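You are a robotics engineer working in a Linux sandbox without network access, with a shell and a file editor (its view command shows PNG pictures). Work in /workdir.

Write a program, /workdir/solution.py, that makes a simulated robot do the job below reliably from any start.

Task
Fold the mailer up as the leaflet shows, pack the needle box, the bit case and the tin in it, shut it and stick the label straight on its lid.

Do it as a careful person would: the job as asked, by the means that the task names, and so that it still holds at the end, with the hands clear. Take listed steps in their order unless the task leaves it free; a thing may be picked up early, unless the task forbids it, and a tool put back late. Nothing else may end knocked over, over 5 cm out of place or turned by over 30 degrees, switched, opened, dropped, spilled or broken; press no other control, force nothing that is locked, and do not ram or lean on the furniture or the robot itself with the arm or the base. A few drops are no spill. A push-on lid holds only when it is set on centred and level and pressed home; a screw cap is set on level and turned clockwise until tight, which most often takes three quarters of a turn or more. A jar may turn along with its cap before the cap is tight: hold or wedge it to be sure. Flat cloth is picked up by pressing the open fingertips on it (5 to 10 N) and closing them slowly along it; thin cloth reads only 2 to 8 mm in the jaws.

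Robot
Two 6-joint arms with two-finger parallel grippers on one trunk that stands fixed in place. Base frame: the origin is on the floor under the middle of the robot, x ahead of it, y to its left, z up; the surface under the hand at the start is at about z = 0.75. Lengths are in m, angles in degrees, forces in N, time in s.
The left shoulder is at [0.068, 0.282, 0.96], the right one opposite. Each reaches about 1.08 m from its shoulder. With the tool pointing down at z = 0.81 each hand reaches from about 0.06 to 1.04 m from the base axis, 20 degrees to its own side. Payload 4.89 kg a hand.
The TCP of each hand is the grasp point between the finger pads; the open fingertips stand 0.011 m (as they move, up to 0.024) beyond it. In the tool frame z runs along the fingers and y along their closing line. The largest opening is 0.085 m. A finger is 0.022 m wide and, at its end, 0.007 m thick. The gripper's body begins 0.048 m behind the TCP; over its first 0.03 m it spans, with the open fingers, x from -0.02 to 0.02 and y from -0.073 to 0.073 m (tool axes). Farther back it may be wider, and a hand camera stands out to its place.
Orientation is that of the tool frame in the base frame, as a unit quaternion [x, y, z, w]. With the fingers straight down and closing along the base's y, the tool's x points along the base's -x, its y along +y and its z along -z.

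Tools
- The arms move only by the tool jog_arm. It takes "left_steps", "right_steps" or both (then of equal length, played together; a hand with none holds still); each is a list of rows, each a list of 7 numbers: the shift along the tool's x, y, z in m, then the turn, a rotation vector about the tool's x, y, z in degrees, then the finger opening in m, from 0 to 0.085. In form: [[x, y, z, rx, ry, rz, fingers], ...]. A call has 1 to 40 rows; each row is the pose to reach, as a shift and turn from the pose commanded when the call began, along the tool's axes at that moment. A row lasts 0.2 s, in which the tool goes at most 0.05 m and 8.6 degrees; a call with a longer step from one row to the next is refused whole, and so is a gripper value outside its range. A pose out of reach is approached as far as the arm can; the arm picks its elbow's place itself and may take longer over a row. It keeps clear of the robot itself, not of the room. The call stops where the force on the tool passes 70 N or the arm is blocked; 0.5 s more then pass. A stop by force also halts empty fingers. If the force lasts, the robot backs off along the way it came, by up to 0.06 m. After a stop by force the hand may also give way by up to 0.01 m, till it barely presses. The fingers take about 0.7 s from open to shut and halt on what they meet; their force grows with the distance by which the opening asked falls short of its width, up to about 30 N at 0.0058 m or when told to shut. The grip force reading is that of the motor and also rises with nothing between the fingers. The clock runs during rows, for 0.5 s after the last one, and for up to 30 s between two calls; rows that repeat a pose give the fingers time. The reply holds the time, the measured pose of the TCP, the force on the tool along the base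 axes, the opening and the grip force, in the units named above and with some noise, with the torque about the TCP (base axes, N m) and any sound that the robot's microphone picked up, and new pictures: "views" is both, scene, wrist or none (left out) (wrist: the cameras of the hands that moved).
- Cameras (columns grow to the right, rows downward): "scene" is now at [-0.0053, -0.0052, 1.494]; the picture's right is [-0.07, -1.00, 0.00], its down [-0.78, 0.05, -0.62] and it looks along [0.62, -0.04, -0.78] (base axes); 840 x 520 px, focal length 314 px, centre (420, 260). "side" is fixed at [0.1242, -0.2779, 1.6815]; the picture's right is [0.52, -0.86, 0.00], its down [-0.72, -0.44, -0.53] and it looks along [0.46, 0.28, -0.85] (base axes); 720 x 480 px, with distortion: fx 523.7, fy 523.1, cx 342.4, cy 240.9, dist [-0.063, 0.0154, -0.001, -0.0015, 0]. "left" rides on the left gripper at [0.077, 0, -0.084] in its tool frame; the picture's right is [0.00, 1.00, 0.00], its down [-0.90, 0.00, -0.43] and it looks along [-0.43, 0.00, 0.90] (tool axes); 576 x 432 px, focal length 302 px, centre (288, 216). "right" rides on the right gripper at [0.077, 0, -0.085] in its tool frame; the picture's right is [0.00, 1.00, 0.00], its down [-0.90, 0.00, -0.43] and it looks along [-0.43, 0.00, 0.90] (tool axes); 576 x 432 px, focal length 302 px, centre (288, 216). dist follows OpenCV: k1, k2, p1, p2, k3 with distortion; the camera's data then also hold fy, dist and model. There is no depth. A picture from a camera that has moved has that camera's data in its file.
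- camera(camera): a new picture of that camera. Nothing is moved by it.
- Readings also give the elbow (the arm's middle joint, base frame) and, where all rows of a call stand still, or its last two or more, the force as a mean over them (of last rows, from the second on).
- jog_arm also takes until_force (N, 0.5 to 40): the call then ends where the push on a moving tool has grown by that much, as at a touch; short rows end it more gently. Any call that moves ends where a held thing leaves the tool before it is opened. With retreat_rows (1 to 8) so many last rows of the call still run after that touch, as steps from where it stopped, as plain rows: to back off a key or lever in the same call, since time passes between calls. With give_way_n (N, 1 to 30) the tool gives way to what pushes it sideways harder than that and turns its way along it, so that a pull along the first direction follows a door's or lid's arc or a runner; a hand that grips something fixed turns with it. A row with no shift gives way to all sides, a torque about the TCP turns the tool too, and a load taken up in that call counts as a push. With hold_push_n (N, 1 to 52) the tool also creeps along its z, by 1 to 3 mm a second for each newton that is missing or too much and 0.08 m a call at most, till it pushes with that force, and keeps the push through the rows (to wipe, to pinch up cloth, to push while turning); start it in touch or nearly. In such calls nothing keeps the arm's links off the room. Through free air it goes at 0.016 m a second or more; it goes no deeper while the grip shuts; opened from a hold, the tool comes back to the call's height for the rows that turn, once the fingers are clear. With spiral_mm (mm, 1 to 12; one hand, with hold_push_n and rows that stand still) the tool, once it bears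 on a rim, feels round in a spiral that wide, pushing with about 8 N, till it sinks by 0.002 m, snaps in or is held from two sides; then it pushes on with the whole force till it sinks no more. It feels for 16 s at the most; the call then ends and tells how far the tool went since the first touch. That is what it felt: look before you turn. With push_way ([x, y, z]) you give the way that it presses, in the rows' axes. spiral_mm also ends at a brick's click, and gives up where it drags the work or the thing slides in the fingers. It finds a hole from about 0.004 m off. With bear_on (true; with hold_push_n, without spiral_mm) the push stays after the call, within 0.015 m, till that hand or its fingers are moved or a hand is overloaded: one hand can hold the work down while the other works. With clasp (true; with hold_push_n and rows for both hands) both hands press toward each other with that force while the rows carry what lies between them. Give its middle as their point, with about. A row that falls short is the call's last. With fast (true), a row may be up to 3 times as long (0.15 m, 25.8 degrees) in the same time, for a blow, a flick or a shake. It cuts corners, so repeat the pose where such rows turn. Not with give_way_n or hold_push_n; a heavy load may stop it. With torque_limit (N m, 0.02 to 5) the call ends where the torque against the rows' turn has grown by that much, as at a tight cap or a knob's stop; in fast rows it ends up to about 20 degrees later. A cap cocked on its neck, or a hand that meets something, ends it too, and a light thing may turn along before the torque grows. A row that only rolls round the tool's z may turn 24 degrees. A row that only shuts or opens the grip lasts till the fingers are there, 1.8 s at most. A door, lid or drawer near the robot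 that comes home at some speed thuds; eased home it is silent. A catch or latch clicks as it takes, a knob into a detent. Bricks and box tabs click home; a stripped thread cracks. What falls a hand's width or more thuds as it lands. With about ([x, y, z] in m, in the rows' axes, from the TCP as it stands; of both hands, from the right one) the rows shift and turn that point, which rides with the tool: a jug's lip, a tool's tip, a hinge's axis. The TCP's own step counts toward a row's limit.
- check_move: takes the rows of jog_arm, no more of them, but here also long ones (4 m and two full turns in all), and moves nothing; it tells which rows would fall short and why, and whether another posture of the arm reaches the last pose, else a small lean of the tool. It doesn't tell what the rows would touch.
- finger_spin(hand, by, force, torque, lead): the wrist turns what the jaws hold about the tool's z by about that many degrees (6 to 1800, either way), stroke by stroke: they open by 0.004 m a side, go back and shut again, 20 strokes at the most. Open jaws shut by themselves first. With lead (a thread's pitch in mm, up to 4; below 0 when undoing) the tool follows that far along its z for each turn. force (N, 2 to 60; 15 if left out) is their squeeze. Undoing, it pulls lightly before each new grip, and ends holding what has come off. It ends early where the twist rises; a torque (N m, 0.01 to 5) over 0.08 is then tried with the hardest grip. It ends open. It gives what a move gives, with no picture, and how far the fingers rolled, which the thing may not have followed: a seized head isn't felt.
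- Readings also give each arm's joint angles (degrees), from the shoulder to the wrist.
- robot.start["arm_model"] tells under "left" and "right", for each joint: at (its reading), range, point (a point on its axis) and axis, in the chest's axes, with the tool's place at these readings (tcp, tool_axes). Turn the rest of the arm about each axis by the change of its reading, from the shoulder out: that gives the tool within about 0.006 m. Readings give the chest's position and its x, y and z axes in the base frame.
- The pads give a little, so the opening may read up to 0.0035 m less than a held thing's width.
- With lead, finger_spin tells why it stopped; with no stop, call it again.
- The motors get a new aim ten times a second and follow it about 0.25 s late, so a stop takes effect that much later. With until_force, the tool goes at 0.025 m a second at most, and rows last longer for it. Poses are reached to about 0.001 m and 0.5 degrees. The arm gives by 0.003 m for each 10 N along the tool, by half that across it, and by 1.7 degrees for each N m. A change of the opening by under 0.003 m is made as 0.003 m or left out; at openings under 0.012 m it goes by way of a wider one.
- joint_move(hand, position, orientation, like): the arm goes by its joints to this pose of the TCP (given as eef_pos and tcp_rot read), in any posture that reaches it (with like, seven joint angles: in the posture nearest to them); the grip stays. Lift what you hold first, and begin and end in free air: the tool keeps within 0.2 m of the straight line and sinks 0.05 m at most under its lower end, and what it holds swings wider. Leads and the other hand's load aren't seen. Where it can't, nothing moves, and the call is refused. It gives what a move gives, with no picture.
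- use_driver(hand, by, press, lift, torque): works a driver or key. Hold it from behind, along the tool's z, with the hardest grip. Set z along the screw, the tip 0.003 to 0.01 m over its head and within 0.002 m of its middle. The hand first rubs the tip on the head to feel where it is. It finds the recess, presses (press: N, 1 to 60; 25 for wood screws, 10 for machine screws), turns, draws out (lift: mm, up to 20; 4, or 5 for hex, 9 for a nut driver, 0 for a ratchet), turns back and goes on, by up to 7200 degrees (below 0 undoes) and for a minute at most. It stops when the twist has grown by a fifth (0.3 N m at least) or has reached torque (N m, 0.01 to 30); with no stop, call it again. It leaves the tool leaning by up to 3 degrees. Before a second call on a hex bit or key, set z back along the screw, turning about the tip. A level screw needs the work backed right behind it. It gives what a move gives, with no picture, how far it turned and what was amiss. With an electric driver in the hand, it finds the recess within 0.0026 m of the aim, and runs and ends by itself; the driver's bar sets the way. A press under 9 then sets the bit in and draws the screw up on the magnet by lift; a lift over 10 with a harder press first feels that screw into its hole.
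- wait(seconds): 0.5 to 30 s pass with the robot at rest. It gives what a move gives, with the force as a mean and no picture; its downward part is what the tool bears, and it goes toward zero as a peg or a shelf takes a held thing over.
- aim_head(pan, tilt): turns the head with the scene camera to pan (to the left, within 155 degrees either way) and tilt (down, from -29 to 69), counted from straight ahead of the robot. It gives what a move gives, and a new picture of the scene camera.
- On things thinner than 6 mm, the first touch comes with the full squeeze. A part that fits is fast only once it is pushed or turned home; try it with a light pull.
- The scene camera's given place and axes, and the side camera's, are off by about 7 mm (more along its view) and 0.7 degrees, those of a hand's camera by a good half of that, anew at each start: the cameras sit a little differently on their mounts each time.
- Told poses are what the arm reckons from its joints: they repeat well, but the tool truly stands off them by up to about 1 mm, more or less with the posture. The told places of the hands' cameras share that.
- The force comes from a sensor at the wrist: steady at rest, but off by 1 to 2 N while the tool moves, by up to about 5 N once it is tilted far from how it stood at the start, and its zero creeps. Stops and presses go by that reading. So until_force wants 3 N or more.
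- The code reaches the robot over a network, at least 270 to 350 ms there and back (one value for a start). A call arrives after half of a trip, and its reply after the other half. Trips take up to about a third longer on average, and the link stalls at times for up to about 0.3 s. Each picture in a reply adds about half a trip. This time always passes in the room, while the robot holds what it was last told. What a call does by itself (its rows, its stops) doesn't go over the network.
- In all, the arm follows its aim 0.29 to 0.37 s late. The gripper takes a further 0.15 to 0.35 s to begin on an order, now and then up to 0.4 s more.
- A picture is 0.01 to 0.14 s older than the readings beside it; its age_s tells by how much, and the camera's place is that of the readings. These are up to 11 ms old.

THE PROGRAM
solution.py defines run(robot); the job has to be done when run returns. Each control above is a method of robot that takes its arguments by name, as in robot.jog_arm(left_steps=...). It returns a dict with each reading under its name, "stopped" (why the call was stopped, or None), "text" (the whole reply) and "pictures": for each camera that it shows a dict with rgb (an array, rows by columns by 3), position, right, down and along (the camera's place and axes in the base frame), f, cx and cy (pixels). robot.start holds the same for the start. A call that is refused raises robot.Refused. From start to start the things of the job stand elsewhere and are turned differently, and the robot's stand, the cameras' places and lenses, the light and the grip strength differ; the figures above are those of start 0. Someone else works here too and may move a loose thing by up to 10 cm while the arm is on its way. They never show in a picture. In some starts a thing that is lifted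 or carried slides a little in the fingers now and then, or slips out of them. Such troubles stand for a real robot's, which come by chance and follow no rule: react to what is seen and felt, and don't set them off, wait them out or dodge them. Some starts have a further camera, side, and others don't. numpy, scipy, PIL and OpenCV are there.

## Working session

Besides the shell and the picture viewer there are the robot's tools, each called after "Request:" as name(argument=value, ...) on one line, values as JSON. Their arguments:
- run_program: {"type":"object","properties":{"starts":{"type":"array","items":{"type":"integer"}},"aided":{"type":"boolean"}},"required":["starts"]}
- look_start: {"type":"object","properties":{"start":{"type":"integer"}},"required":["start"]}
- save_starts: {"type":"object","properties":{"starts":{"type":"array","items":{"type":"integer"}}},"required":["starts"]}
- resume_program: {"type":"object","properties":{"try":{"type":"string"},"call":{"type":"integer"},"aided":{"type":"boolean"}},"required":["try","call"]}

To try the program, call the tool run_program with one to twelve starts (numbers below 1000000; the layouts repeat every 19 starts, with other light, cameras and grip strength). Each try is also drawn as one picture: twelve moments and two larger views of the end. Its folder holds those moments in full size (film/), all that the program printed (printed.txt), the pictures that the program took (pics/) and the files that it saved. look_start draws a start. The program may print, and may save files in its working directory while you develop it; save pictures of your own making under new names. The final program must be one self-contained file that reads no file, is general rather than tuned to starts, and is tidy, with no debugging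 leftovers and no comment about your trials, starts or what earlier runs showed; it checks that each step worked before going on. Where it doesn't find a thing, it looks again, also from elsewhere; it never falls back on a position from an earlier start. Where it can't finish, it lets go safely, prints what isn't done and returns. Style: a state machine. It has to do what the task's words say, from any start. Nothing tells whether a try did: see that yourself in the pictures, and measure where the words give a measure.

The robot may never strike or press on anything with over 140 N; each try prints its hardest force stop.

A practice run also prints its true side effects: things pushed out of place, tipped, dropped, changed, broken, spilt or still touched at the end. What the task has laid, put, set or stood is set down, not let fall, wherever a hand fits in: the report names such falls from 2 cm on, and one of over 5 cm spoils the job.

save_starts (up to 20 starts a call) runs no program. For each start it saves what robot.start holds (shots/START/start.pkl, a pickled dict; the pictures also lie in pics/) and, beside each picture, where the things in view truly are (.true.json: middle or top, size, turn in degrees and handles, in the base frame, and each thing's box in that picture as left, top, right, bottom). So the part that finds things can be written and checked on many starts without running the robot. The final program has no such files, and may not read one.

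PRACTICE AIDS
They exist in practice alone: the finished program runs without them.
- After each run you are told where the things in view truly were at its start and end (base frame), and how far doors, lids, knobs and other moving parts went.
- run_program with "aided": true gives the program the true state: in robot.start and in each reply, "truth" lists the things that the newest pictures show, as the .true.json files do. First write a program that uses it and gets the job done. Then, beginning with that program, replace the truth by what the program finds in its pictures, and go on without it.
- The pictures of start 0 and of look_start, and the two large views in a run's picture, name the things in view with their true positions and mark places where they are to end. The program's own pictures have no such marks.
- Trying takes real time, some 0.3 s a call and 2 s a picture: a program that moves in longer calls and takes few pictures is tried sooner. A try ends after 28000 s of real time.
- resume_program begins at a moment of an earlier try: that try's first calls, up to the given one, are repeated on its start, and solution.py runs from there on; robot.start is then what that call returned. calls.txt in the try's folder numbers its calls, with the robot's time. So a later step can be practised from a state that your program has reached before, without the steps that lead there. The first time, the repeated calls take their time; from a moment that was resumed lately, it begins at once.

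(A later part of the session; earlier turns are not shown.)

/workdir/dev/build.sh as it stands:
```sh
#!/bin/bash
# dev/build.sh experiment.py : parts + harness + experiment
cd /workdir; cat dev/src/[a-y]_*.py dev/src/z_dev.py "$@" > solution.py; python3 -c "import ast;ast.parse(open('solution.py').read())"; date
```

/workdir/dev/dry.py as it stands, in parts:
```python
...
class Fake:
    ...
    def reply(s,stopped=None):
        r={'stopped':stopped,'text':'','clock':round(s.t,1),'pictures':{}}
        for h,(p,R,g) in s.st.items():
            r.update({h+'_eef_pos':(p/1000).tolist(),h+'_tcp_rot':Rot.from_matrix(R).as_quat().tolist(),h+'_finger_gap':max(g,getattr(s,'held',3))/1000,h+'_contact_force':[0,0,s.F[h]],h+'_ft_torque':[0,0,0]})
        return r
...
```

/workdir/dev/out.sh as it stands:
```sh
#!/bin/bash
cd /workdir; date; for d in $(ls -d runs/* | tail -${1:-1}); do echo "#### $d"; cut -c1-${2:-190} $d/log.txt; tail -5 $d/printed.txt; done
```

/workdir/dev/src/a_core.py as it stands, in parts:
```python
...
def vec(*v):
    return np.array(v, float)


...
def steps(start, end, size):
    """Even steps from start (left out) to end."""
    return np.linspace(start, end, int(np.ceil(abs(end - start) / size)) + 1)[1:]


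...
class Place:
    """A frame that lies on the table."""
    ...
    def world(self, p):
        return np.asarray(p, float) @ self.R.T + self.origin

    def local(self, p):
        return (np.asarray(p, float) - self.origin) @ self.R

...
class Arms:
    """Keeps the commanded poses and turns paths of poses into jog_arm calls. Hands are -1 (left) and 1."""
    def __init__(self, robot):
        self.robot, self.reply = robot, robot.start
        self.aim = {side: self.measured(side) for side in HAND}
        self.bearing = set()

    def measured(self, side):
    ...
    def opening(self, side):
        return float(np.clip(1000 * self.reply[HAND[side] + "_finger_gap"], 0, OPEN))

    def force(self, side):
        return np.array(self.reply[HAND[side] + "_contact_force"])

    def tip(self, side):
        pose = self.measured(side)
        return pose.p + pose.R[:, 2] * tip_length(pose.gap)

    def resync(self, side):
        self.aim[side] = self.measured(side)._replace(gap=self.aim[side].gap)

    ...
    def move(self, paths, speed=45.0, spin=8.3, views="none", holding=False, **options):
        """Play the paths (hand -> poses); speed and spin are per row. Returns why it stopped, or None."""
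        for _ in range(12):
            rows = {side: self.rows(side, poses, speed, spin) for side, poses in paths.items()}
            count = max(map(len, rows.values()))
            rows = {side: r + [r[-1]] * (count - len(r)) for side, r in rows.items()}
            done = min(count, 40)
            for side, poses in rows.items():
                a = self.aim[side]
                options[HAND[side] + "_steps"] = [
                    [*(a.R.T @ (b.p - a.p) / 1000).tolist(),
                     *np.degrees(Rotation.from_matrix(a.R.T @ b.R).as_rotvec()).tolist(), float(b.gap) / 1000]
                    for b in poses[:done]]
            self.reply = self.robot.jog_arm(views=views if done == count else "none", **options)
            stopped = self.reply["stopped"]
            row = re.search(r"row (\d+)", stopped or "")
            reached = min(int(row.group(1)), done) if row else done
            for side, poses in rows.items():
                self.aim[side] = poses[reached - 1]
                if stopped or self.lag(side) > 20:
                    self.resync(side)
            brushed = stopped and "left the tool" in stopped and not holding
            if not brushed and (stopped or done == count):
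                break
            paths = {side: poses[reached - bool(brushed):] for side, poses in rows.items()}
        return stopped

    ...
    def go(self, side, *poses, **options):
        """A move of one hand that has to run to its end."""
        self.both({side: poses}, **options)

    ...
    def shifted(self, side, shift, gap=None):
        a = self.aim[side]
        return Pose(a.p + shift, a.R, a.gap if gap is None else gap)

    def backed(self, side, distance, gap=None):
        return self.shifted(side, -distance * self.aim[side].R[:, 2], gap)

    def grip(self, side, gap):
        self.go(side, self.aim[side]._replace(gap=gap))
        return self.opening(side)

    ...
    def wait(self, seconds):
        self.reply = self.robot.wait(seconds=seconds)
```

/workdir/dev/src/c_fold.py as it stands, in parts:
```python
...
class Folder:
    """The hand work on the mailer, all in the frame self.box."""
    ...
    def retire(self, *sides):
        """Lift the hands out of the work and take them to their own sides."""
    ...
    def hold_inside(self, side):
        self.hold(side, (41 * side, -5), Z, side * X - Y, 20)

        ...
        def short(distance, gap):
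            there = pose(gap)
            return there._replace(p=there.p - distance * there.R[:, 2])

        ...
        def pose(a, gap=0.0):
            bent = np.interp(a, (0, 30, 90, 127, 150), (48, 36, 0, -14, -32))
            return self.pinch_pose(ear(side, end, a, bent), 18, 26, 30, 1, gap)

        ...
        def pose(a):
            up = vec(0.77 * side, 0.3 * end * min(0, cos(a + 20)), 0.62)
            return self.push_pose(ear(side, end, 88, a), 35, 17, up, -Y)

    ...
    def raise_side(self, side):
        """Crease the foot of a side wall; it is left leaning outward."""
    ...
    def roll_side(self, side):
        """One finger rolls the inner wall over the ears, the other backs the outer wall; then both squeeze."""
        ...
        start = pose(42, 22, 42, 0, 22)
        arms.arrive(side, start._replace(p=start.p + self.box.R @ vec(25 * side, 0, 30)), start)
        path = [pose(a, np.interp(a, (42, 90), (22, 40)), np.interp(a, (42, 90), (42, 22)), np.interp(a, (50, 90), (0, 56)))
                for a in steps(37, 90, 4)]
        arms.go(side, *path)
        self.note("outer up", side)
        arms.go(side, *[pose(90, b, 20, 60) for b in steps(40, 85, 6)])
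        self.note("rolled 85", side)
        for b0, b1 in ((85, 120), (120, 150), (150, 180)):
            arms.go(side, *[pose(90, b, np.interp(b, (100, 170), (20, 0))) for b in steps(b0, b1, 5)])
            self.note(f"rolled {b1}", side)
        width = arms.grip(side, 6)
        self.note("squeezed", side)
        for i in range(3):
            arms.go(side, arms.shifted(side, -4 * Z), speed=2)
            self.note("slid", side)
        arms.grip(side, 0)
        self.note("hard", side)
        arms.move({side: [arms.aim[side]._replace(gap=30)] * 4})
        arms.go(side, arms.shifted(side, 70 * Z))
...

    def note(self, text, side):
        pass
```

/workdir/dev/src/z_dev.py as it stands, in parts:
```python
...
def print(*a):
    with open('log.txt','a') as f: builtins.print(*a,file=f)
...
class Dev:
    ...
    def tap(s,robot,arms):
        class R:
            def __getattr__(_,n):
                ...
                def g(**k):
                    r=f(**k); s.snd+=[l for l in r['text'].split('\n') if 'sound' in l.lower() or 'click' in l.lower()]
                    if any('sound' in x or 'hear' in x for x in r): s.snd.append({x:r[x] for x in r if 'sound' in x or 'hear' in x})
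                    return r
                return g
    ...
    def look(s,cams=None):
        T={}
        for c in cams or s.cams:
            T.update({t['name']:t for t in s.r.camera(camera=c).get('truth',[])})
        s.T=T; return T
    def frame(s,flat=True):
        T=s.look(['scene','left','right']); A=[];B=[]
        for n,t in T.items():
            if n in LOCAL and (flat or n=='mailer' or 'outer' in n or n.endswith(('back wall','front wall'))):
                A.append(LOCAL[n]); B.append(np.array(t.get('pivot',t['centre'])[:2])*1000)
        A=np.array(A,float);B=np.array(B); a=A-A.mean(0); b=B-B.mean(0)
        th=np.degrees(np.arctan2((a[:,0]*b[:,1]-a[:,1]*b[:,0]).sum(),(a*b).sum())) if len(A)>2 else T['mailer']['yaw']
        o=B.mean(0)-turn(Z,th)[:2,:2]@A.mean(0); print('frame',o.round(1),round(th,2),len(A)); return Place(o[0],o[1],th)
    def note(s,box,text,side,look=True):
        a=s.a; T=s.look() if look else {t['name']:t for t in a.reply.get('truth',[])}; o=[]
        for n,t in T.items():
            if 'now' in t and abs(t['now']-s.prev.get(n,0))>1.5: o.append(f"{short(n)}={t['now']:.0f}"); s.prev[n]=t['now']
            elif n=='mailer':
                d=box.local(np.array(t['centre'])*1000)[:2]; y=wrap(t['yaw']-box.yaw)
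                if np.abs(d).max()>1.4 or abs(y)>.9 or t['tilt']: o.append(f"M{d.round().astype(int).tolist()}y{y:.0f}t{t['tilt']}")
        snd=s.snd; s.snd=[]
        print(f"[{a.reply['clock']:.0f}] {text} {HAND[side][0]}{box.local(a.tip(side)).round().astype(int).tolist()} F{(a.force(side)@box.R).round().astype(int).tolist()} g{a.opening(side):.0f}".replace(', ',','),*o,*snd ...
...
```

View /tmp/m.png

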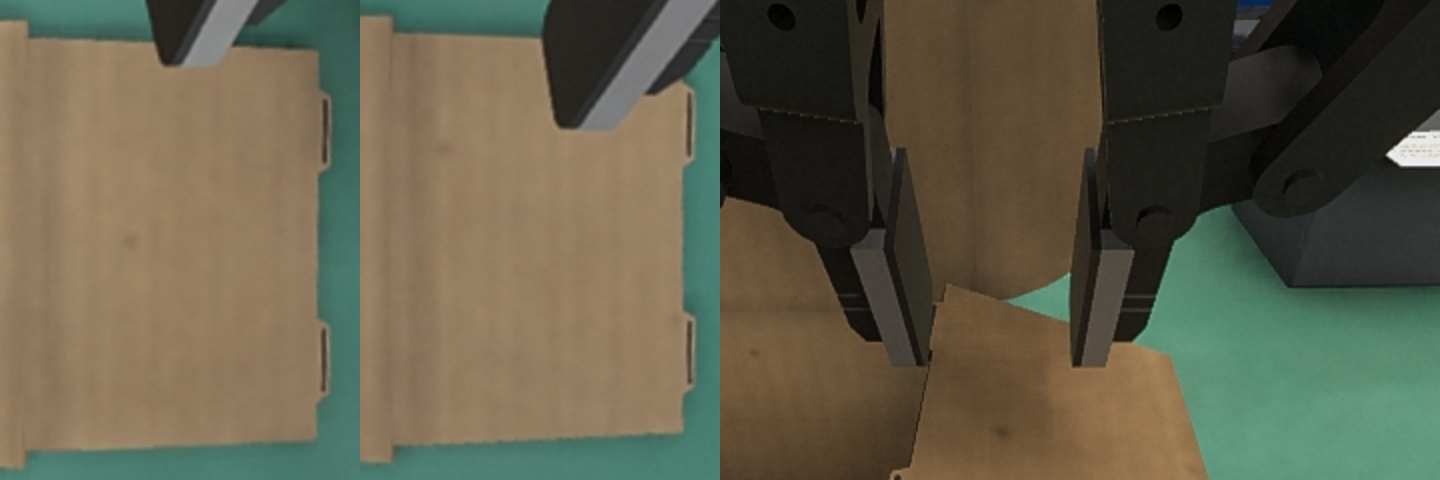

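```bash
cd /workdir && cat > dev/e6.py <<'E'
def run(robot):
    A=Arms(robot); F=Folder(A); D=Dev(robot,A)
    A.bearing.add(-1); A.aim[1]=A.aim[1]._replace(gap=13); A.aim[-1]=A.aim[-1]._replace(gap=20)
    F.box=B=Place(625.7+2,-38,-93.8); F.box=B=Place(*F.box.world((0,2,0))[:2],-93.5); side=1; arms=A
    def n(t):
        T=D.look(['scene']); print(t,B.local(A.tip(1)).round(1),(A.force(1)@B.R).round(0),round(A.opening(1),1),{short(k):v['now'] for k,v in T.items() if 'now' in v and short(k) in('RIW','RWT','ROW','FW','BW','RFE','RBE')},D.snd); D.snd=[]
    try:
        arms.go(side, B.pose(vec(93 * side, 30, 30), Z - 0.45 * Y, -Y, 16), speed=8, spin=5)
        n("slanted")
        arms.go(side, arms.shifted(side, -16 * Z), speed=4); n('down')
        for i in range(6):
            arms.go(side, arms.shifted(side, -3 * Z)); n('palm')
            if A.force(1)[2]>18: break
        for i in range(7):
            arms.go(side, arms.shifted(side, B.R@X*1.2)); n('sweep')
        arms.go(side,*[arms.aim[1]]*8,hold_push_n=50,push_way=(arms.aim[1].R.T@-Z).tolist()); n('hard')
    except Trouble as e: print('TROUBLE',e)
E
dev/build.sh dev/e6.py
```

```text
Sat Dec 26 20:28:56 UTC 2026
```

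Request:
resume_program(try="018_start15", call=245, aided=true)

```text
start 15: the program ran to its end; ended at 434 s after 26 calls; force stops 0; side effects: sk box is still touched; sk box right roll is still touched; sk box right inner is still touched; picture: runs/020_start15/film.png
truly, at the start (base frame, m): mailer middle [0.632, -0.062, 0.752], turned -87.0 degrees; needle box middle [0.61, 0.32, 0.759], turned -118.0 degrees; mailer inside top [0.636, -0.061, 0.753], turned -87.0 degrees; bit case middle [0.772, 0.245, 0.758], turned 95.0 degrees; tin middle [0.741, 0.143, 0.758], turned 146.0 degrees; label middle [0.805, -0.351, 0.826], turned -92.0 degrees; mailer right inner wall middle [0.645, -0.268, 0.752], turned to -0.0 degrees (shut 90.0, open 0.0); mailer right wall top middle [0.643, -0.231, 0.752], turned to -0.0 degrees (shut 90.0, open 0.0); mailer right outer wall middle [0.641, -0.194, 0.752], turned to 0.0 degrees (shut 90.0, open 0.0); mailer right front ear middle [0.553, -0.185, 0.752], turned to 0.0 degrees (shut 90.0, open 0.0); mailer right back ear middle [0.726, -0.175, 0.752], turned to -0.0 degrees (shut 90.0, open 0.0); mailer left inner wall middle [0.62, 0.145, 0.752], turned to -0.0 degrees (shut 90.0, open 0.0); mailer front wall middle [0.545, -0.067, 0.752], turned to -0.0 degrees (shut 90.0, open 0.0); mailer left wall top middle [0.622, 0.108, 0.752], turned to -0.0 degrees (shut 90.0, open 0.0); mailer right lid wing middle [0.813, -0.163, 0.751], turned to 0.0 degrees (shut 90.0, open 0.0); mailer back wall middle [0.72, -0.056, 0.752], turned to 0.0 degrees (shut 90.0, open 0.0)
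truly, at the end (base frame, m): mailer middle [0.631, -0.039, 0.751], turned -94.0 degrees; mailer inside top [0.635, -0.04, 0.753], turned -94.0 degrees; label middle [0.805, -0.351, 0.826], turned -92.0 degrees; mailer right outer wall middle [0.625, -0.138, 0.786], turned to 89.6 degrees (shut 90.0, open 0.0); mailer right inner wall middle [0.626, -0.129, 0.788], turned to 105.2 degrees (shut 90.0, open 0.0); mailer right wall top middle [0.625, -0.135, 0.821], turned to 70.6 degrees (shut 90.0, open 0.0); mailer right front ear middle [0.594, -0.132, 0.785], turned to 89.4 degrees (shut 90.0, open 0.0); mailer left front ear middle [0.606, 0.056, 0.785], turned to 93.2 degrees (shut 90.0, open 0.0); mailer front wall middle [0.576, -0.036, 0.785], turned to 88.0 degrees (shut 90.0, open 0.0); mailer left back ear middle [0.669, 0.053, 0.785], turned to 91.2 degrees (shut 90.0, open 0.0); mailer back wall middle [0.687, -0.043, 0.786], turned to 87.3 degrees (shut 90.0, open 0.0); mailer left outer wall middle [0.64, 0.093, 0.752], turned to 0.4 degrees (shut 90.0, open 0.0); mailer right lid wing middle [0.684, -0.155, 0.872], turned to 1.0 degrees (shut 90.0, open 0.0); mailer lid middle [0.691, -0.043, 0.872], turned to -0.4 degrees (shut 90.0, open 0.0); mailer left wall top middle [0.642, 0.13, 0.752], turned to 0.3 degrees (shut 90.0, open 0.0); mailer left lid wing middle [0.698, 0.069, 0.872], turned to 0.1 degrees (shut 90.0, open 0.0)
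truly, parts that move: mailer right inner wall turns from 90 (shut) to 0 (open) degrees: -0 at the start, -0 to 126.6 on the way, 105.2 at the end; mailer right wall top turns from 90 (shut) to 0 (open) degrees: -0 at the start, -0 to 70.8 on the way, 70.6 at the end; mailer right outer wall turns from 90 (shut) to 0 (open) degrees: 0 at the start, 0 to 90.4 on the way, 89.6 at the end; mailer right front ear turns from 90 (shut) to 0 (open) degrees: 0 at the start, 0 to 90.1 on the way, 89.4 at the end; mailer right back ear turns from 90 (shut) to 0 (open) degrees: -0 at the start, -0 to -0 on the way, -0 at the end; mailer left inner wall turns from 90 (shut) to 0 (open) degrees: -0 at the start, -0 to -0 on the way, -0 at the end; mailer front wall turns from 90 (shut) to 0 (open) degrees: -0 at the start, -0 to 88.1 on the way, 88 at the end; mailer left wall top turns from 90 (shut) to 0 (open) degrees: -0 at the start, -0 to 0.3 on the way, 0.3 at the end
```

```bash
cd /workdir && dev/out.sh 1
```

```text
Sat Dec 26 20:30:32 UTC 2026
#### runs/020_start15
slanted [93.4 28.1 26.6] [-4. -4.  3.] 16.4 {'RIW': 126.2, 'ROW': 90.4, 'RWT': 45.6, 'RFE': 90.1, 'FW': 88.1, 'BW': 87.3} []
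down [93.6 29.5 12.5] [-3. -0.  6.] 16.0 {'ROW': 90.4, 'RIW': 124.3, 'RWT': 49.5, 'RFE': 90.1, 'FW': 88.1, 'BW': 87.3} []
palm [93.6 29.5 12. ] [-2. -4. 12.] 16.0 {'ROW': 90.4, 'RIW': 123.1, 'RWT': 51.0, 'RFE': 90.1, 'FW': 88.1, 'BW': 87.3} []
palm [93.4 29.4 10.9] [-2. -3. 15.] 16.0 {'ROW': 89.8, 'RIW': 110.2, 'RWT': 64.6, 'RFE': 89.5, 'FW': 88.1, 'BW': 87.3} []
palm [93.5 29.6  9.6] [-1. -4. 19.] 15.5 {'RIW': 104.2, 'ROW': 89.6, 'RWT': 70.7, 'RFE': 89.5, 'FW': 88.1, 'BW': 87.3} []
sweep [93.6 29.6  9.4] [-7. -3. 20.] 16.0 {'ROW': 89.6, 'RIW': 104.2, 'RWT': 70.7, 'RFE': 89.5, 'FW': 88.1, 'BW': 87.3} []
sweep [93.8 29.7  9.4] [-7. -0. 19.] 16.0 {'ROW': 89.6, 'RIW': 104.2, 'RWT': 70.8, 'RFE': 89.5, 'FW': 88.1, 'BW': 87.3} []
sweep [94.2 29.4  9.9] [-10.  -0.  19.] 16.4 {'ROW': 89.6, 'RIW': 104.2, 'RWT': 70.8, 'RFE': 89.5, 'FW': 88.1, 'BW': 87.3} []
sweep [94.4 29.4  9.9] [-13.  -0.  19.] 16.4 {'ROW': 89.6, 'RIW': 104.3, 'RWT': 70.7, 'RFE': 89.4, 'FW': 88.1, 'BW': 87.3} []
sweep [94.7 29.4  9.9] [-17.  -0.  18.] 16.8 {'ROW': 89.6, 'RIW': 104.4, 'RWT': 70.7, 'RFE': 89.4, 'FW': 88.0, 'BW': 87.3} []
sweep [95.  29.4  9.7] [-20.  -0.  18.] 16.8 {'ROW': 89.6, 'RIW': 104.5, 'RWT': 70.6, 'RFE': 89.4, 'FW': 88.0, 'BW': 87.3} []
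sweep [95.5 29.4  9.7] [-23.   0.  18.] 17.2 {'ROW': 89.6, 'RIW': 105.0, 'RWT': 70.4, 'RFE': 89.4, 'FW': 88.0, 'BW': 87.3} []
hard [95.9 29.4  9. ] [-19.  -4.  50.] 16.8 {'ROW': 89.6, 'RIW': 105.2, 'RWT': 70.6, 'RFE': 89.4, 'FW': 88.0, 'BW': 87.3} []
```

```bash
cd /workdir && python3 - <<'E'
s=open('dev/e6.py').read()
a=s.index('    try:'); 
s=s[:a]+'''    try:
        P=lambda z,g,x=93.3:B.pose(vec(x * side, 30, z), Z - 0.45 * Y, -Y, g)
        arms.go(side, P(26,14), speed=8, spin=5)
        n("slanted")
        for g in(10,9,11):
            arms.grip(1,g); n(f'gap {g}')
            arms.go(side, P(13,g), speed=4); n('down')
            arms.go(side, P(6,g), speed=2); n('palm')
            arms.go(side, P(1,g), speed=2); n('palm')
            if D.T.get('mailer right wall top',{}).get('now',0)>78: break
            arms.go(side, P(20,g), speed=4); arms.grip(1,15)
        arms.go(side, P(14,g), speed=4); n('up'); arms.grip(1,30); n('open'); arms.go(1,arms.shifted(1,80*Z)); n('out')
    except Trouble as e: print('TROUBLE',e)
'''
open('dev/e6.py','w').write(s)
E
dev/build.sh dev/e6.py
```

```text
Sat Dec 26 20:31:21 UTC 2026
```

Request:
resume_program(try="018_start15", call=245, aided=true)

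```text
start 15: the program ran to its end; ended at 443 s after 29 calls; force stops 0; side effects: sk box is still touched; picture: runs/021_start15/film.png
truly, at the start (base frame, m): mailer middle [0.632, -0.062, 0.752], turned -87.0 degrees; needle box middle [0.61, 0.32, 0.759], turned -118.0 degrees; mailer inside top [0.636, -0.061, 0.753], turned -87.0 degrees; bit case middle [0.772, 0.245, 0.758], turned 95.0 degrees; tin middle [0.741, 0.143, 0.758], turned 146.0 degrees; label middle [0.805, -0.351, 0.826], turned -92.0 degrees; mailer right inner wall middle [0.645, -0.268, 0.752], turned to -0.0 degrees (shut 90.0, open 0.0); mailer right wall top middle [0.643, -0.231, 0.752], turned to -0.0 degrees (shut 90.0, open 0.0); mailer right outer wall middle [0.641, -0.194, 0.752], turned to 0.0 degrees (shut 90.0, open 0.0); mailer right front ear middle [0.553, -0.185, 0.752], turned to 0.0 degrees (shut 90.0, open 0.0); mailer right back ear middle [0.726, -0.175, 0.752], turned to -0.0 degrees (shut 90.0, open 0.0); mailer left inner wall middle [0.62, 0.145, 0.752], turned to -0.0 degrees (shut 90.0, open 0.0); mailer front wall middle [0.545, -0.067, 0.752], turned to -0.0 degrees (shut 90.0, open 0.0); mailer left wall top middle [0.622, 0.108, 0.752], turned to -0.0 degrees (shut 90.0, open 0.0); mailer right lid wing middle [0.813, -0.163, 0.751], turned to 0.0 degrees (shut 90.0, open 0.0); mailer back wall middle [0.72, -0.056, 0.752], turned to 0.0 degrees (shut 90.0, open 0.0)
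truly, at the end (base frame, m): mailer middle [0.631, -0.038, 0.751], turned -94.0 degrees; mailer inside top [0.635, -0.039, 0.753], turned -94.0 degrees; label middle [0.805, -0.351, 0.826], turned -92.0 degrees; mailer right lid wing middle [0.682, -0.154, 0.872], turned to 1.0 degrees (shut 90.0, open 0.0); mailer right wall top middle [0.625, -0.133, 0.82], turned to 78.2 degrees (shut 90.0, open 0.0); mailer left front ear middle [0.606, 0.057, 0.785], turned to 93.2 degrees (shut 90.0, open 0.0); mailer front wall middle [0.576, -0.035, 0.785], turned to 88.1 degrees (shut 90.0, open 0.0); mailer left back ear middle [0.668, 0.054, 0.785], turned to 91.2 degrees (shut 90.0, open 0.0); mailer back wall middle [0.687, -0.042, 0.786], turned to 88.0 degrees (shut 90.0, open 0.0); mailer right inner wall middle [0.626, -0.13, 0.787], turned to 101.1 degrees (shut 90.0, open 0.0); mailer right outer wall middle [0.625, -0.137, 0.786], turned to 89.7 degrees (shut 90.0, open 0.0); mailer left outer wall middle [0.64, 0.094, 0.752], turned to 0.4 degrees (shut 90.0, open 0.0); mailer right front ear middle [0.594, -0.131, 0.785], turned to 89.5 degrees (shut 90.0, open 0.0); mailer lid middle [0.69, -0.042, 0.872], turned to -0.4 degrees (shut 90.0, open 0.0); mailer left wall top middle [0.642, 0.131, 0.752], turned to 0.3 degrees (shut 90.0, open 0.0); mailer tuck flap middle [0.693, -0.042, 0.955], turned to -0.0 degrees (shut 90.0, open 0.0)
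truly, parts that move: mailer right inner wall turns from 90 (shut) to 0 (open) degrees: -0 at the start, -0 to 126.6 on the way, 101.1 at the end; mailer right wall top turns from 90 (shut) to 0 (open) degrees: -0 at the start, -0 to 79.7 on the way, 78.2 at the end; mailer right outer wall turns from 90 (shut) to 0 (open) degrees: 0 at the start, 0 to 90.4 on the way, 89.7 at the end; mailer right front ear turns from 90 (shut) to 0 (open) degrees: 0 at the start, 0 to 90 on the way, 89.5 at the end; mailer right back ear turns from 90 (shut) to 0 (open) degrees: -0 at the start, -0 to -0 on the way, -0 at the end; mailer left inner wall turns from 90 (shut) to 0 (open) degrees: -0 at the start, -0 to -0 on the way, -0 at the end; mailer front wall turns from 90 (shut) to 0 (open) degrees: -0 at the start, -0 to 88.1 on the way, 88.1 at the end; mailer left wall top turns from 90 (shut) to 0 (open) degrees: -0 at the start, -0 to 0.3 on the way, 0.3 at the end
```

```bash
cd /workdir && dev/out.sh 1
```

```text
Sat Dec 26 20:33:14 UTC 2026
#### runs/021_start15
slanted [93.4 28.1 22.5] [-4. -4.  2.] 15.1 {'RIW': 125.4, 'ROW': 90.4, 'RWT': 48.2, 'RFE': 90.0, 'FW': 88.1, 'BW': 87.3} []
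gap 10 [94.2 29.  21.8] [-2. -2.  2.] 12.0 {'RIW': 123.0, 'ROW': 90.4, 'RWT': 53.1, 'RFE': 90.0, 'FW': 88.1, 'BW': 87.3} []
down [94.5 30.  14.5] [ 4. -4.  1.] 11.5 {'RIW': 120.9, 'ROW': 90.4, 'RWT': 56.3, 'RFE': 90.0, 'FW': 88.1, 'BW': 87.3} []
palm [94.4 31.1 12.2] [ 5. -2. 10.] 11.5 {'ROW': 90.4, 'RIW': 120.7, 'RWT': 56.7, 'RFE': 90.0, 'FW': 88.1, 'BW': 87.3} []
palm [94.4 31.2 10.6] [ 6. -4. 18.] 11.1 {'ROW': 89.9, 'RIW': 108.7, 'RWT': 69.4, 'RFE': 89.5, 'FW': 88.1, 'BW': 87.3} []
gap 9 [94.7 30.  20.3] [ 4. -2.  3.] 10.7 {'RIW': 120.9, 'ROW': 90.4, 'RWT': 57.0, 'RFE': 90.0, 'FW': 88.1, 'BW': 87.3} []
down [95.2 30.4 16.7] [ 7. -0.  9.] 10.1 {'RIW': 119.9, 'ROW': 90.4, 'RWT': 58.8, 'RFE': 90.0, 'FW': 88.1, 'BW': 87.3} []
palm [95.4 30.4 11.9] [ 7. -1. 13.] 10.1 {'ROW': 90.4, 'RIW': 118.8, 'RWT': 60.2, 'RFE': 90.0, 'FW': 88.1, 'BW': 87.3} []
palm [95.1 30.1  9.5] [ 7. -2. 20.] 10.1 {'ROW': 89.7, 'RIW': 99.8, 'RWT': 79.7, 'RFE': 89.5, 'FW': 88.1, 'BW': 87.3} []
up [95.3 29.3 11.7] [ 6. -1. -3.] 9.2 {'ROW': 90.3, 'RIW': 100.9, 'RWT': 79.3, 'RFE': 89.8, 'FW': 88.1, 'BW': 88.0} ['heard: click, click', {'heard': 'click, click'}]
open [95.3 28.8 12.6] [ 1. -1.  2.] 30.0 {'ROW': 89.7, 'RIW': 101.1, 'RWT': 78.2, 'RFE': 89.5, 'FW': 88.1, 'BW': 88.0} []
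out [93.2 30.  95.1] [ 0. -1.  1.] 30.0 {'RWT': 78.2, 'FW': 88.1, 'BW': 88.0, 'RIW': 101.1, 'ROW': 89.7, 'RFE': 89.5} []
```

```bash
cd /workdir
python3 - <<'E'
s=open('dev/src/a_core.py').read()
s=s.replace("        self.bearing = set()\n","        self.bearing, self.clicks = set(), 0\n")
s=s.replace('''            stopped = self.reply["stopped"]
''','''            self.listen()
            stopped = self.reply["stopped"]
''')
s=s.replace('''        self.reply = self.robot.wait(seconds=seconds)
''','''        self.reply = self.robot.wait(seconds=seconds)
        self.listen()

    def listen(self):
        self.clicks += str(self.reply.get("heard")).count("click")
''')
open('dev/src/a_core.py','w').write(s)
s=open('dev/src/c_fold.py').read()
a=s.index('        width = arms.grip(side, 6)'); b=s.index("    def note(")
s=s[:a]+'''
    def seat_tabs(self, side):
        """The palm bears on the wall's top while the inner fingertip sweeps the tabs over their slots."""
        arms = self.arms

        def pose(x, z=13.0):
            return self.box.pose(vec(x * side, 30, z), vec((94.5 - x) * side, -36, 68), -Y, 17)

        before = arms.clicks
        for reach in (99.5, 101.5, 103.0):
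            arms.go(side, pose(92.5, 26), pose(92.5, 15), speed=8, spin=5)
            arms.resync(side)
            start, down = arms.aim[side], (arms.aim[side].R.T @ -Z).tolist()
            sweep = [pose(x) for x in steps(92.5, reach, 0.7)]
            arms.go(side, *[pose(92.5)] * 6, *sweep, *[sweep[-1]] * 3, hold_push_n=26, push_way=down)
            self.note("swept", side)
            arms.resync(side)
            arms.go(side, pose(94, 24), speed=6)
            self.note("eased", side)
            if arms.clicks > before:
                break
        arms.grip(side, 30)
        arms.go(side, arms.backed(side, 80))
        self.note("side done", side)
        return arms.clicks > before

'''+s[b:]
s=s.replace("((85, 120), (120, 150), (150, 180))","((85, 120), (120, 150), (150, 175))")
open('dev/src/c_fold.py','w').write(s)
E
cat > dev/e6.py <<'E'
def run(robot):
    A=Arms(robot); F=Folder(A); D=Dev(robot,A); F.note=lambda t,s:D.note(F.box,t,s)
    A.bearing.add(-1); A.aim[1]=A.aim[1]._replace(gap=13); A.aim[-1]=A.aim[-1]._replace(gap=20)
    F.box=B=Place(625.7+2,-38,-93.8); F.box=B=Place(*F.box.world((0,2,0))[:2],-93.5)
    try:
        print(F.seat_tabs(1)); F.retire(-1,1); F.box=D.frame(False); F.box=Place(*F.box.origin[:2],-93.7)
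        F.hold_inside(1); F.raise_side(-1); F.roll_side(-1); print(F.seat_tabs(-1)); F.retire(-1,1); D.frame(False)
    except Trouble as e: print('TROUBLE',e)
E
dev/build.sh dev/e6.py
```

```text
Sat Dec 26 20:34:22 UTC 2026
```

Request:
resume_program(try="018_start15", call=245, aided=true)

```text
start 15: the program ran to its end; ended at 453 s after 25 calls; force stops 1, the hardest at 70 N; side effects: sk box is still touched; sk box right inner is still touched; picture: runs/022_start15/film.png
truly, at the start (base frame, m): mailer middle [0.632, -0.062, 0.752], turned -87.0 degrees; needle box middle [0.61, 0.32, 0.759], turned -118.0 degrees; mailer inside top [0.636, -0.061, 0.753], turned -87.0 degrees; bit case middle [0.772, 0.245, 0.758], turned 95.0 degrees; tin middle [0.741, 0.143, 0.758], turned 146.0 degrees; label middle [0.805, -0.351, 0.826], turned -92.0 degrees; mailer right inner wall middle [0.645, -0.268, 0.752], turned to -0.0 degrees (shut 90.0, open 0.0); mailer right wall top middle [0.643, -0.231, 0.752], turned to -0.0 degrees (shut 90.0, open 0.0); mailer right outer wall middle [0.641, -0.194, 0.752], turned to 0.0 degrees (shut 90.0, open 0.0); mailer right front ear middle [0.553, -0.185, 0.752], turned to 0.0 degrees (shut 90.0, open 0.0); mailer right back ear middle [0.726, -0.175, 0.752], turned to -0.0 degrees (shut 90.0, open 0.0); mailer left inner wall middle [0.62, 0.145, 0.752], turned to -0.0 degrees (shut 90.0, open 0.0); mailer front wall middle [0.545, -0.067, 0.752], turned to -0.0 degrees (shut 90.0, open 0.0); mailer left wall top middle [0.622, 0.108, 0.752], turned to -0.0 degrees (shut 90.0, open 0.0); mailer right lid wing middle [0.813, -0.163, 0.751], turned to 0.0 degrees (shut 90.0, open 0.0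); mailer back wall middle [0.72, -0.056, 0.752], turned to 0.0 degrees (shut 90.0, open 0.0)
truly, at the end (base frame, m): mailer middle [0.635, -0.047, 0.751], turned -92.0 degrees; needle box middle [0.571, 0.6, 0.759], turned -180.0 degrees; mailer inside top [0.639, -0.047, 0.753], turned -92.0 degrees; bit case middle [0.683, 0.601, 0.758], turned 180.0 degrees; tin middle [0.792, 0.601, 0.758], turned 146.0 degrees; label middle [0.805, -0.351, 0.826], turned -92.0 degrees; mailer front wall middle [0.58, -0.045, 0.785], turned to 87.7 degrees (shut 90.0, open 0.0); mailer right front ear middle [0.601, -0.141, 0.785], turned to 89.1 degrees (shut 90.0, open 0.0); mailer back wall middle [0.692, -0.048, 0.786], turned to 85.7 degrees (shut 90.0, open 0.0); mailer right outer wall middle [0.632, -0.169, 0.776], turned to 46.4 degrees (shut 90.0, open 0.0); mailer right inner wall middle [0.632, -0.161, 0.817], turned to 80.7 degrees (shut 90.0, open 0.0); mailer lid middle [0.698, -0.049, 0.872], turned to -0.2 degrees (shut 90.0, open 0.0); mailer left front ear middle [0.607, 0.048, 0.785], turned to 93.1 degrees (shut 90.0, open 0.0); mailer left back ear middle [0.67, 0.047, 0.786], turned to 91.1 degrees (shut 90.0, open 0.0); mailer right lid wing middle [0.695, -0.161, 0.871], turned to 1.0 degrees (shut 90.0, open 0.0); mailer left outer wall middle [0.639, 0.086, 0.752], turned to 0.5 degrees (shut 90.0, open 0.0)
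truly, parts that move: mailer right inner wall turns from 90 (shut) to 0 (open) degrees: -0 at the start, -0 to 126.6 on the way, 80.7 at the end; mailer right wall top turns from 90 (shut) to 0 (open) degrees: -0 at the start, -0 to 69.7 on the way, 36 at the end; mailer right outer wall turns from 90 (shut) to 0 (open) degrees: 0 at the start, 0 to 90.4 on the way, 46.4 at the end; mailer right front ear turns from 90 (shut) to 0 (open) degrees: 0 at the start, 0 to 91.1 on the way, 89.1 at the end; mailer right back ear turns from 90 (shut) to 0 (open) degrees: -0 at the start, -0 to -0 on the way, -0 at the end; mailer left inner wall turns from 90 (shut) to 0 (open) degrees: -0 at the start, -0 to 0.2 on the way, 0.2 at the end; mailer front wall turns from 90 (shut) to 0 (open) degrees: -0 at the start, -0 to 88.1 on the way, 87.7 at the end; mailer left wall top turns from 90 (shut) to 0 (open) degrees: -0 at the start, -0 to 0.3 on the way, 0.3 at the end
```

```bash
cd /workdir && dev/out.sh 1; tail -3 runs/022*/calls.txt
```

```text
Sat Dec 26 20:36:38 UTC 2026
#### runs/022_start15
[417] swept r[96,30,13] F[-6,-1,27] g18 ROW=90 RIW=107 RWT=69 RFE=90 LFE=93 FW=88 LBE=91 BW=87
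[419] eased r[98,30,14] F[-2,-1,4] g17 RIW=109
[426] swept r[99,30,13] F[-1,-4,25] g19
[428] eased r[97,30,14] F[1,0,5] g17
[436] swept r[99,30,13] F[-5,-4,26] g19
[438] eased r[97,30,14] F[-3,0,4] g17
[442] side done r[95,-8,83] F[0,-1,1] g30 RIW=76 RWT=38 ROW=53
False
frame [631.  -38.3] -93.49 3
TROUBLE stopped in row 10 (right hand): the force on the tool passed its limit at 70 N (the readings are from after the stop); the commanded pose is now the measured one
268 449.2 s camera
269 449.7 s camera
270 452.9 s jog_arm
```

```bash
cd /workdir && python3 - <<'E'
s=open('dev/src/c_fold.py').read()
a=s.index('    def seat_tabs('); b=s.index("    def note(")
s=s[:a]+'''    def seat_tabs(self, side):
        """The inner fingertip edges the tabs toward their slots; after each bit the palm presses the wall's top."""
        arms = self.arms

        def pose(x, z):
            return self.box.pose(vec(x * side, 30, z), vec(min(0, 95.5 - x) * side, -36, 68), -Y, 16)

        before = arms.clicks
        arms.go(side, pose(94, 26), pose(94, 18), speed=8, spin=5)
        for x in np.arange(95.0, 103.0, 0.7):
            arms.go(side, *[pose(x, 18)] * 3, pose(x, 10), *[pose(x, 2)] * 3)
            self.note(f"peck {x:.1f}", side)
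            if arms.clicks > before:
                break
        arms.go(side, *[pose(95, 20)] * 2, speed=8)
        self.note("eased", side)
        arms.grip(side, 30)
        arms.go(side, arms.backed(side, 80))
        self.note("side done", side)
        return arms.clicks > before

'''+s[b:]
open('dev/src/c_fold.py','w').write(s)
s=open('dev/e6.py').read()
s=s.replace("print(F.seat_tabs(1)); F.retire","assert F.seat_tabs(1); F.retire").replace("except Trouble as e","except (Trouble,AssertionError) as e")
open('dev/e6.py','w').write(s)
z=open('dev/src/z_dev.py').read()
z=z.replace("""                    if any('sound' in x or 'hear' in x for x in r): s.snd.append({x:r[x] for x in r if 'sound' in x or 'hear' in x})\n""","")
z=z.replace(">1.5: o.append",">0.9: o.append")
open('dev/src/z_dev.py','w').write(z)
E
dev/build.sh dev/e6.py
```

```text
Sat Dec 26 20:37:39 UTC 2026
```

Request:
resume_program(try="018_start15", call=245, aided=true)

```text
start 15: the program ran to its end; ended at 525 s after 75 calls; force stops 0; side effects: none; picture: runs/023_start15/film.png
truly, at the start (base frame, m): mailer middle [0.632, -0.062, 0.752], turned -87.0 degrees; needle box middle [0.61, 0.32, 0.759], turned -118.0 degrees; mailer inside top [0.636, -0.061, 0.753], turned -87.0 degrees; bit case middle [0.772, 0.245, 0.758], turned 95.0 degrees; tin middle [0.741, 0.143, 0.758], turned 146.0 degrees; label middle [0.805, -0.351, 0.826], turned -92.0 degrees; mailer right inner wall middle [0.645, -0.268, 0.752], turned to -0.0 degrees (shut 90.0, open 0.0); mailer right wall top middle [0.643, -0.231, 0.752], turned to -0.0 degrees (shut 90.0, open 0.0); mailer right outer wall middle [0.641, -0.194, 0.752], turned to 0.0 degrees (shut 90.0, open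 0.0); mailer right front ear middle [0.553, -0.185, 0.752], turned to 0.0 degrees (shut 90.0, open 0.0); mailer right back ear middle [0.726, -0.175, 0.752], turned to -0.0 degrees (shut 90.0, open 0.0); mailer left inner wall middle [0.62, 0.145, 0.752], turned to -0.0 degrees (shut 90.0, open 0.0); mailer front wall middle [0.545, -0.067, 0.752], turned to -0.0 degrees (shut 90.0, open 0.0); mailer left wall top middle [0.622, 0.108, 0.752], turned to -0.0 degrees (shut 90.0, open 0.0); mailer right lid wing middle [0.813, -0.163, 0.751], turned to 0.0 degrees (shut 90.0, open 0.0); mailer back wall middle [0.72, -0.056, 0.752], turned to 0.0 degrees (shut 90.0, open 0.0)
truly, at the end (base frame, m): mailer middle [0.632, -0.037, 0.751], turned -94.0 degrees; needle box middle [0.571, 0.6, 0.759], turned -180.0 degrees; mailer inside top [0.636, -0.038, 0.753], turned -94.0 degrees; bit case middle [0.683, 0.601, 0.758], turned 180.0 degrees; tin middle [0.792, 0.601, 0.758], turned 146.0 degrees; label middle [0.805, -0.351, 0.826], turned -92.0 degrees; mailer left lid wing middle [0.695, 0.071, 0.872], turned to 0.0 degrees (shut 90.0, open 0.0); mailer right lid wing middle [0.681, -0.153, 0.872], turned to 0.9 degrees (shut 90.0, open 0.0); mailer left wall top middle [0.638, 0.058, 0.82], turned to 86.0 degrees (shut 90.0, open 0.0); mailer right wall top middle [0.627, -0.133, 0.82], turned to 88.9 degrees (shut 90.0, open 0.0); mailer left front ear middle [0.608, 0.059, 0.784], turned to 89.5 degrees (shut 90.0, open 0.0); mailer left outer wall middle [0.639, 0.061, 0.786], turned to 89.6 degrees (shut 90.0, open 0.0); mailer right outer wall middle [0.626, -0.136, 0.786], turned to 89.6 degrees (shut 90.0, open 0.0); mailer left inner wall middle [0.638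, 0.054, 0.787], turned to 93.3 degrees (shut 90.0, open 0.0); mailer right inner wall middle [0.627, -0.129, 0.786], turned to 90.5 degrees (shut 90.0, open 0.0); mailer left back ear middle [0.669, 0.056, 0.784], turned to 89.5 degrees (shut 90.0, open 0.0)
truly, parts that move: mailer right inner wall turns from 90 (shut) to 0 (open) degrees: -0 at the start, -0 to 126.6 on the way, 90.5 at the end; mailer right wall top turns from 90 (shut) to 0 (open) degrees: -0 at the start, -0 to 90.2 on the way, 88.9 at the end; mailer right outer wall turns from 90 (shut) to 0 (open) degrees: 0 at the start, 0 to 90.4 on the way, 89.6 at the end; mailer right front ear turns from 90 (shut) to 0 (open) degrees: 0 at the start, 0 to 90 on the way, 89.5 at the end; mailer right back ear turns from 90 (shut) to 0 (open) degrees: -0 at the start, -0 to -0 on the way, -0 at the end; mailer left inner wall turns from 90 (shut) to 0 (open) degrees: -0 at the start, -0 to 137.4 on the way, 93.3 at the end; mailer front wall turns from 90 (shut) to 0 (open) degrees: -0 at the start, -0 to 89.4 on the way, 89.4 at the end; mailer left wall top turns from 90 (shut) to 0 (open) degrees: -0 at the start, -3 to 86.5 on the way, 86 at the end
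```

```bash
cd /workdir && dev/out.sh 1; tail -3 runs/023*/calls.txt
```

```text
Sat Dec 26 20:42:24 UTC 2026
#### runs/023_start15
[414] peck 95.0 r[95,29,12] F[-1,-3,32] g16 ROW=90 RIW=107 RWT=70 RFE=90 LFE=93 FW=88 LBE=91 BW=87 RLW=1
[417] peck 95.7 r[97,29,12] F[1,-3,33] g16 RIW=108
[420] peck 96.4 r[97,29,12] F[-1,-3,33] g16
[423] peck 97.1 r[98,29,10] F[-1,-4,30] g16 RIW=90 RWT=90 heard: click, click
[425] eased r[96,30,16] F[1,-1,2] g16 RWT=89
[428] side done r[96,-8,87] F[1,0,2] g30
frame [630.7 -38. ] -93.79 3
[455] pried l[-170,0,61] F[-1,-3,8] g0 LIW=96 LWT=3
[458] let go l[-237,0,50] F[0,0,0] g0 LIW=50 LWT=-0
[468] seized l[-199,1,32] F[-4,0,-1] g3 LIW=48
[472] side up l[-113,1,115] F[-3,0,2] g3 LIW=12 LWT=-3 LOW=80
[476] side let go l[-189,1,127] F[0,0,-1] g36 LIW=30 LWT=-1
[482] outer up l[-100,1,100] F[-2,0,-1] g56 LIW=65 LWT=5 LOW=73
[485] rolled 85 l[-81,1,70] F[-1,0,0] g60 LIW=86 LWT=9 LOW=81
[488] rolled 120 l[-78,1,48] F[-1,-1,1] g46 LWT=10 LIW=109 LOW=90
[490] rolled 150 l[-84,2,33] F[-1,0,2] g31 LIW=137 LWT=9 LFE=92
[493] rolled 175 l[-92,1,29] F[-1,-2,7] g15 LIW=127 LWT=43 LBE=90 LFE=90 BW=88
[498] peck 95.0 l[-93,31,13] F[3,-4,22] g16 LIW=103 LWT=71
[501] peck 95.7 l[-95,31,13] F[-1,-5,22] g16 LIW=107 LWT=69
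[504] peck 96.4 l[-96,31,13] F[0,-2,23] g16
[507] peck 97.1 l[-96,31,13] F[0,-1,24] g16
[510] peck 97.8 l[-97,31,13] F[-2,-2,22] g16 M[-1, 2]y-0t0 LIW=110
[513] peck 98.5 l[-98,31,11] F[1,-1,19] g16 M[-1, 2]y-0t0 LIW=94 LWT=86 FW=89 BW=89 heard: click, click
[515] eased l[-95,31,20] F[-1,0,0] g16 M[-1, 2]y1t0
[518] side done l[-95,-7,92] F[0,-1,0] g30 M[-1, 2]y1t0
True
frame [632.  -37.3] -93.49 3
318 524.1 s camera
319 524.5 s camera
320 525.0 s camera
```

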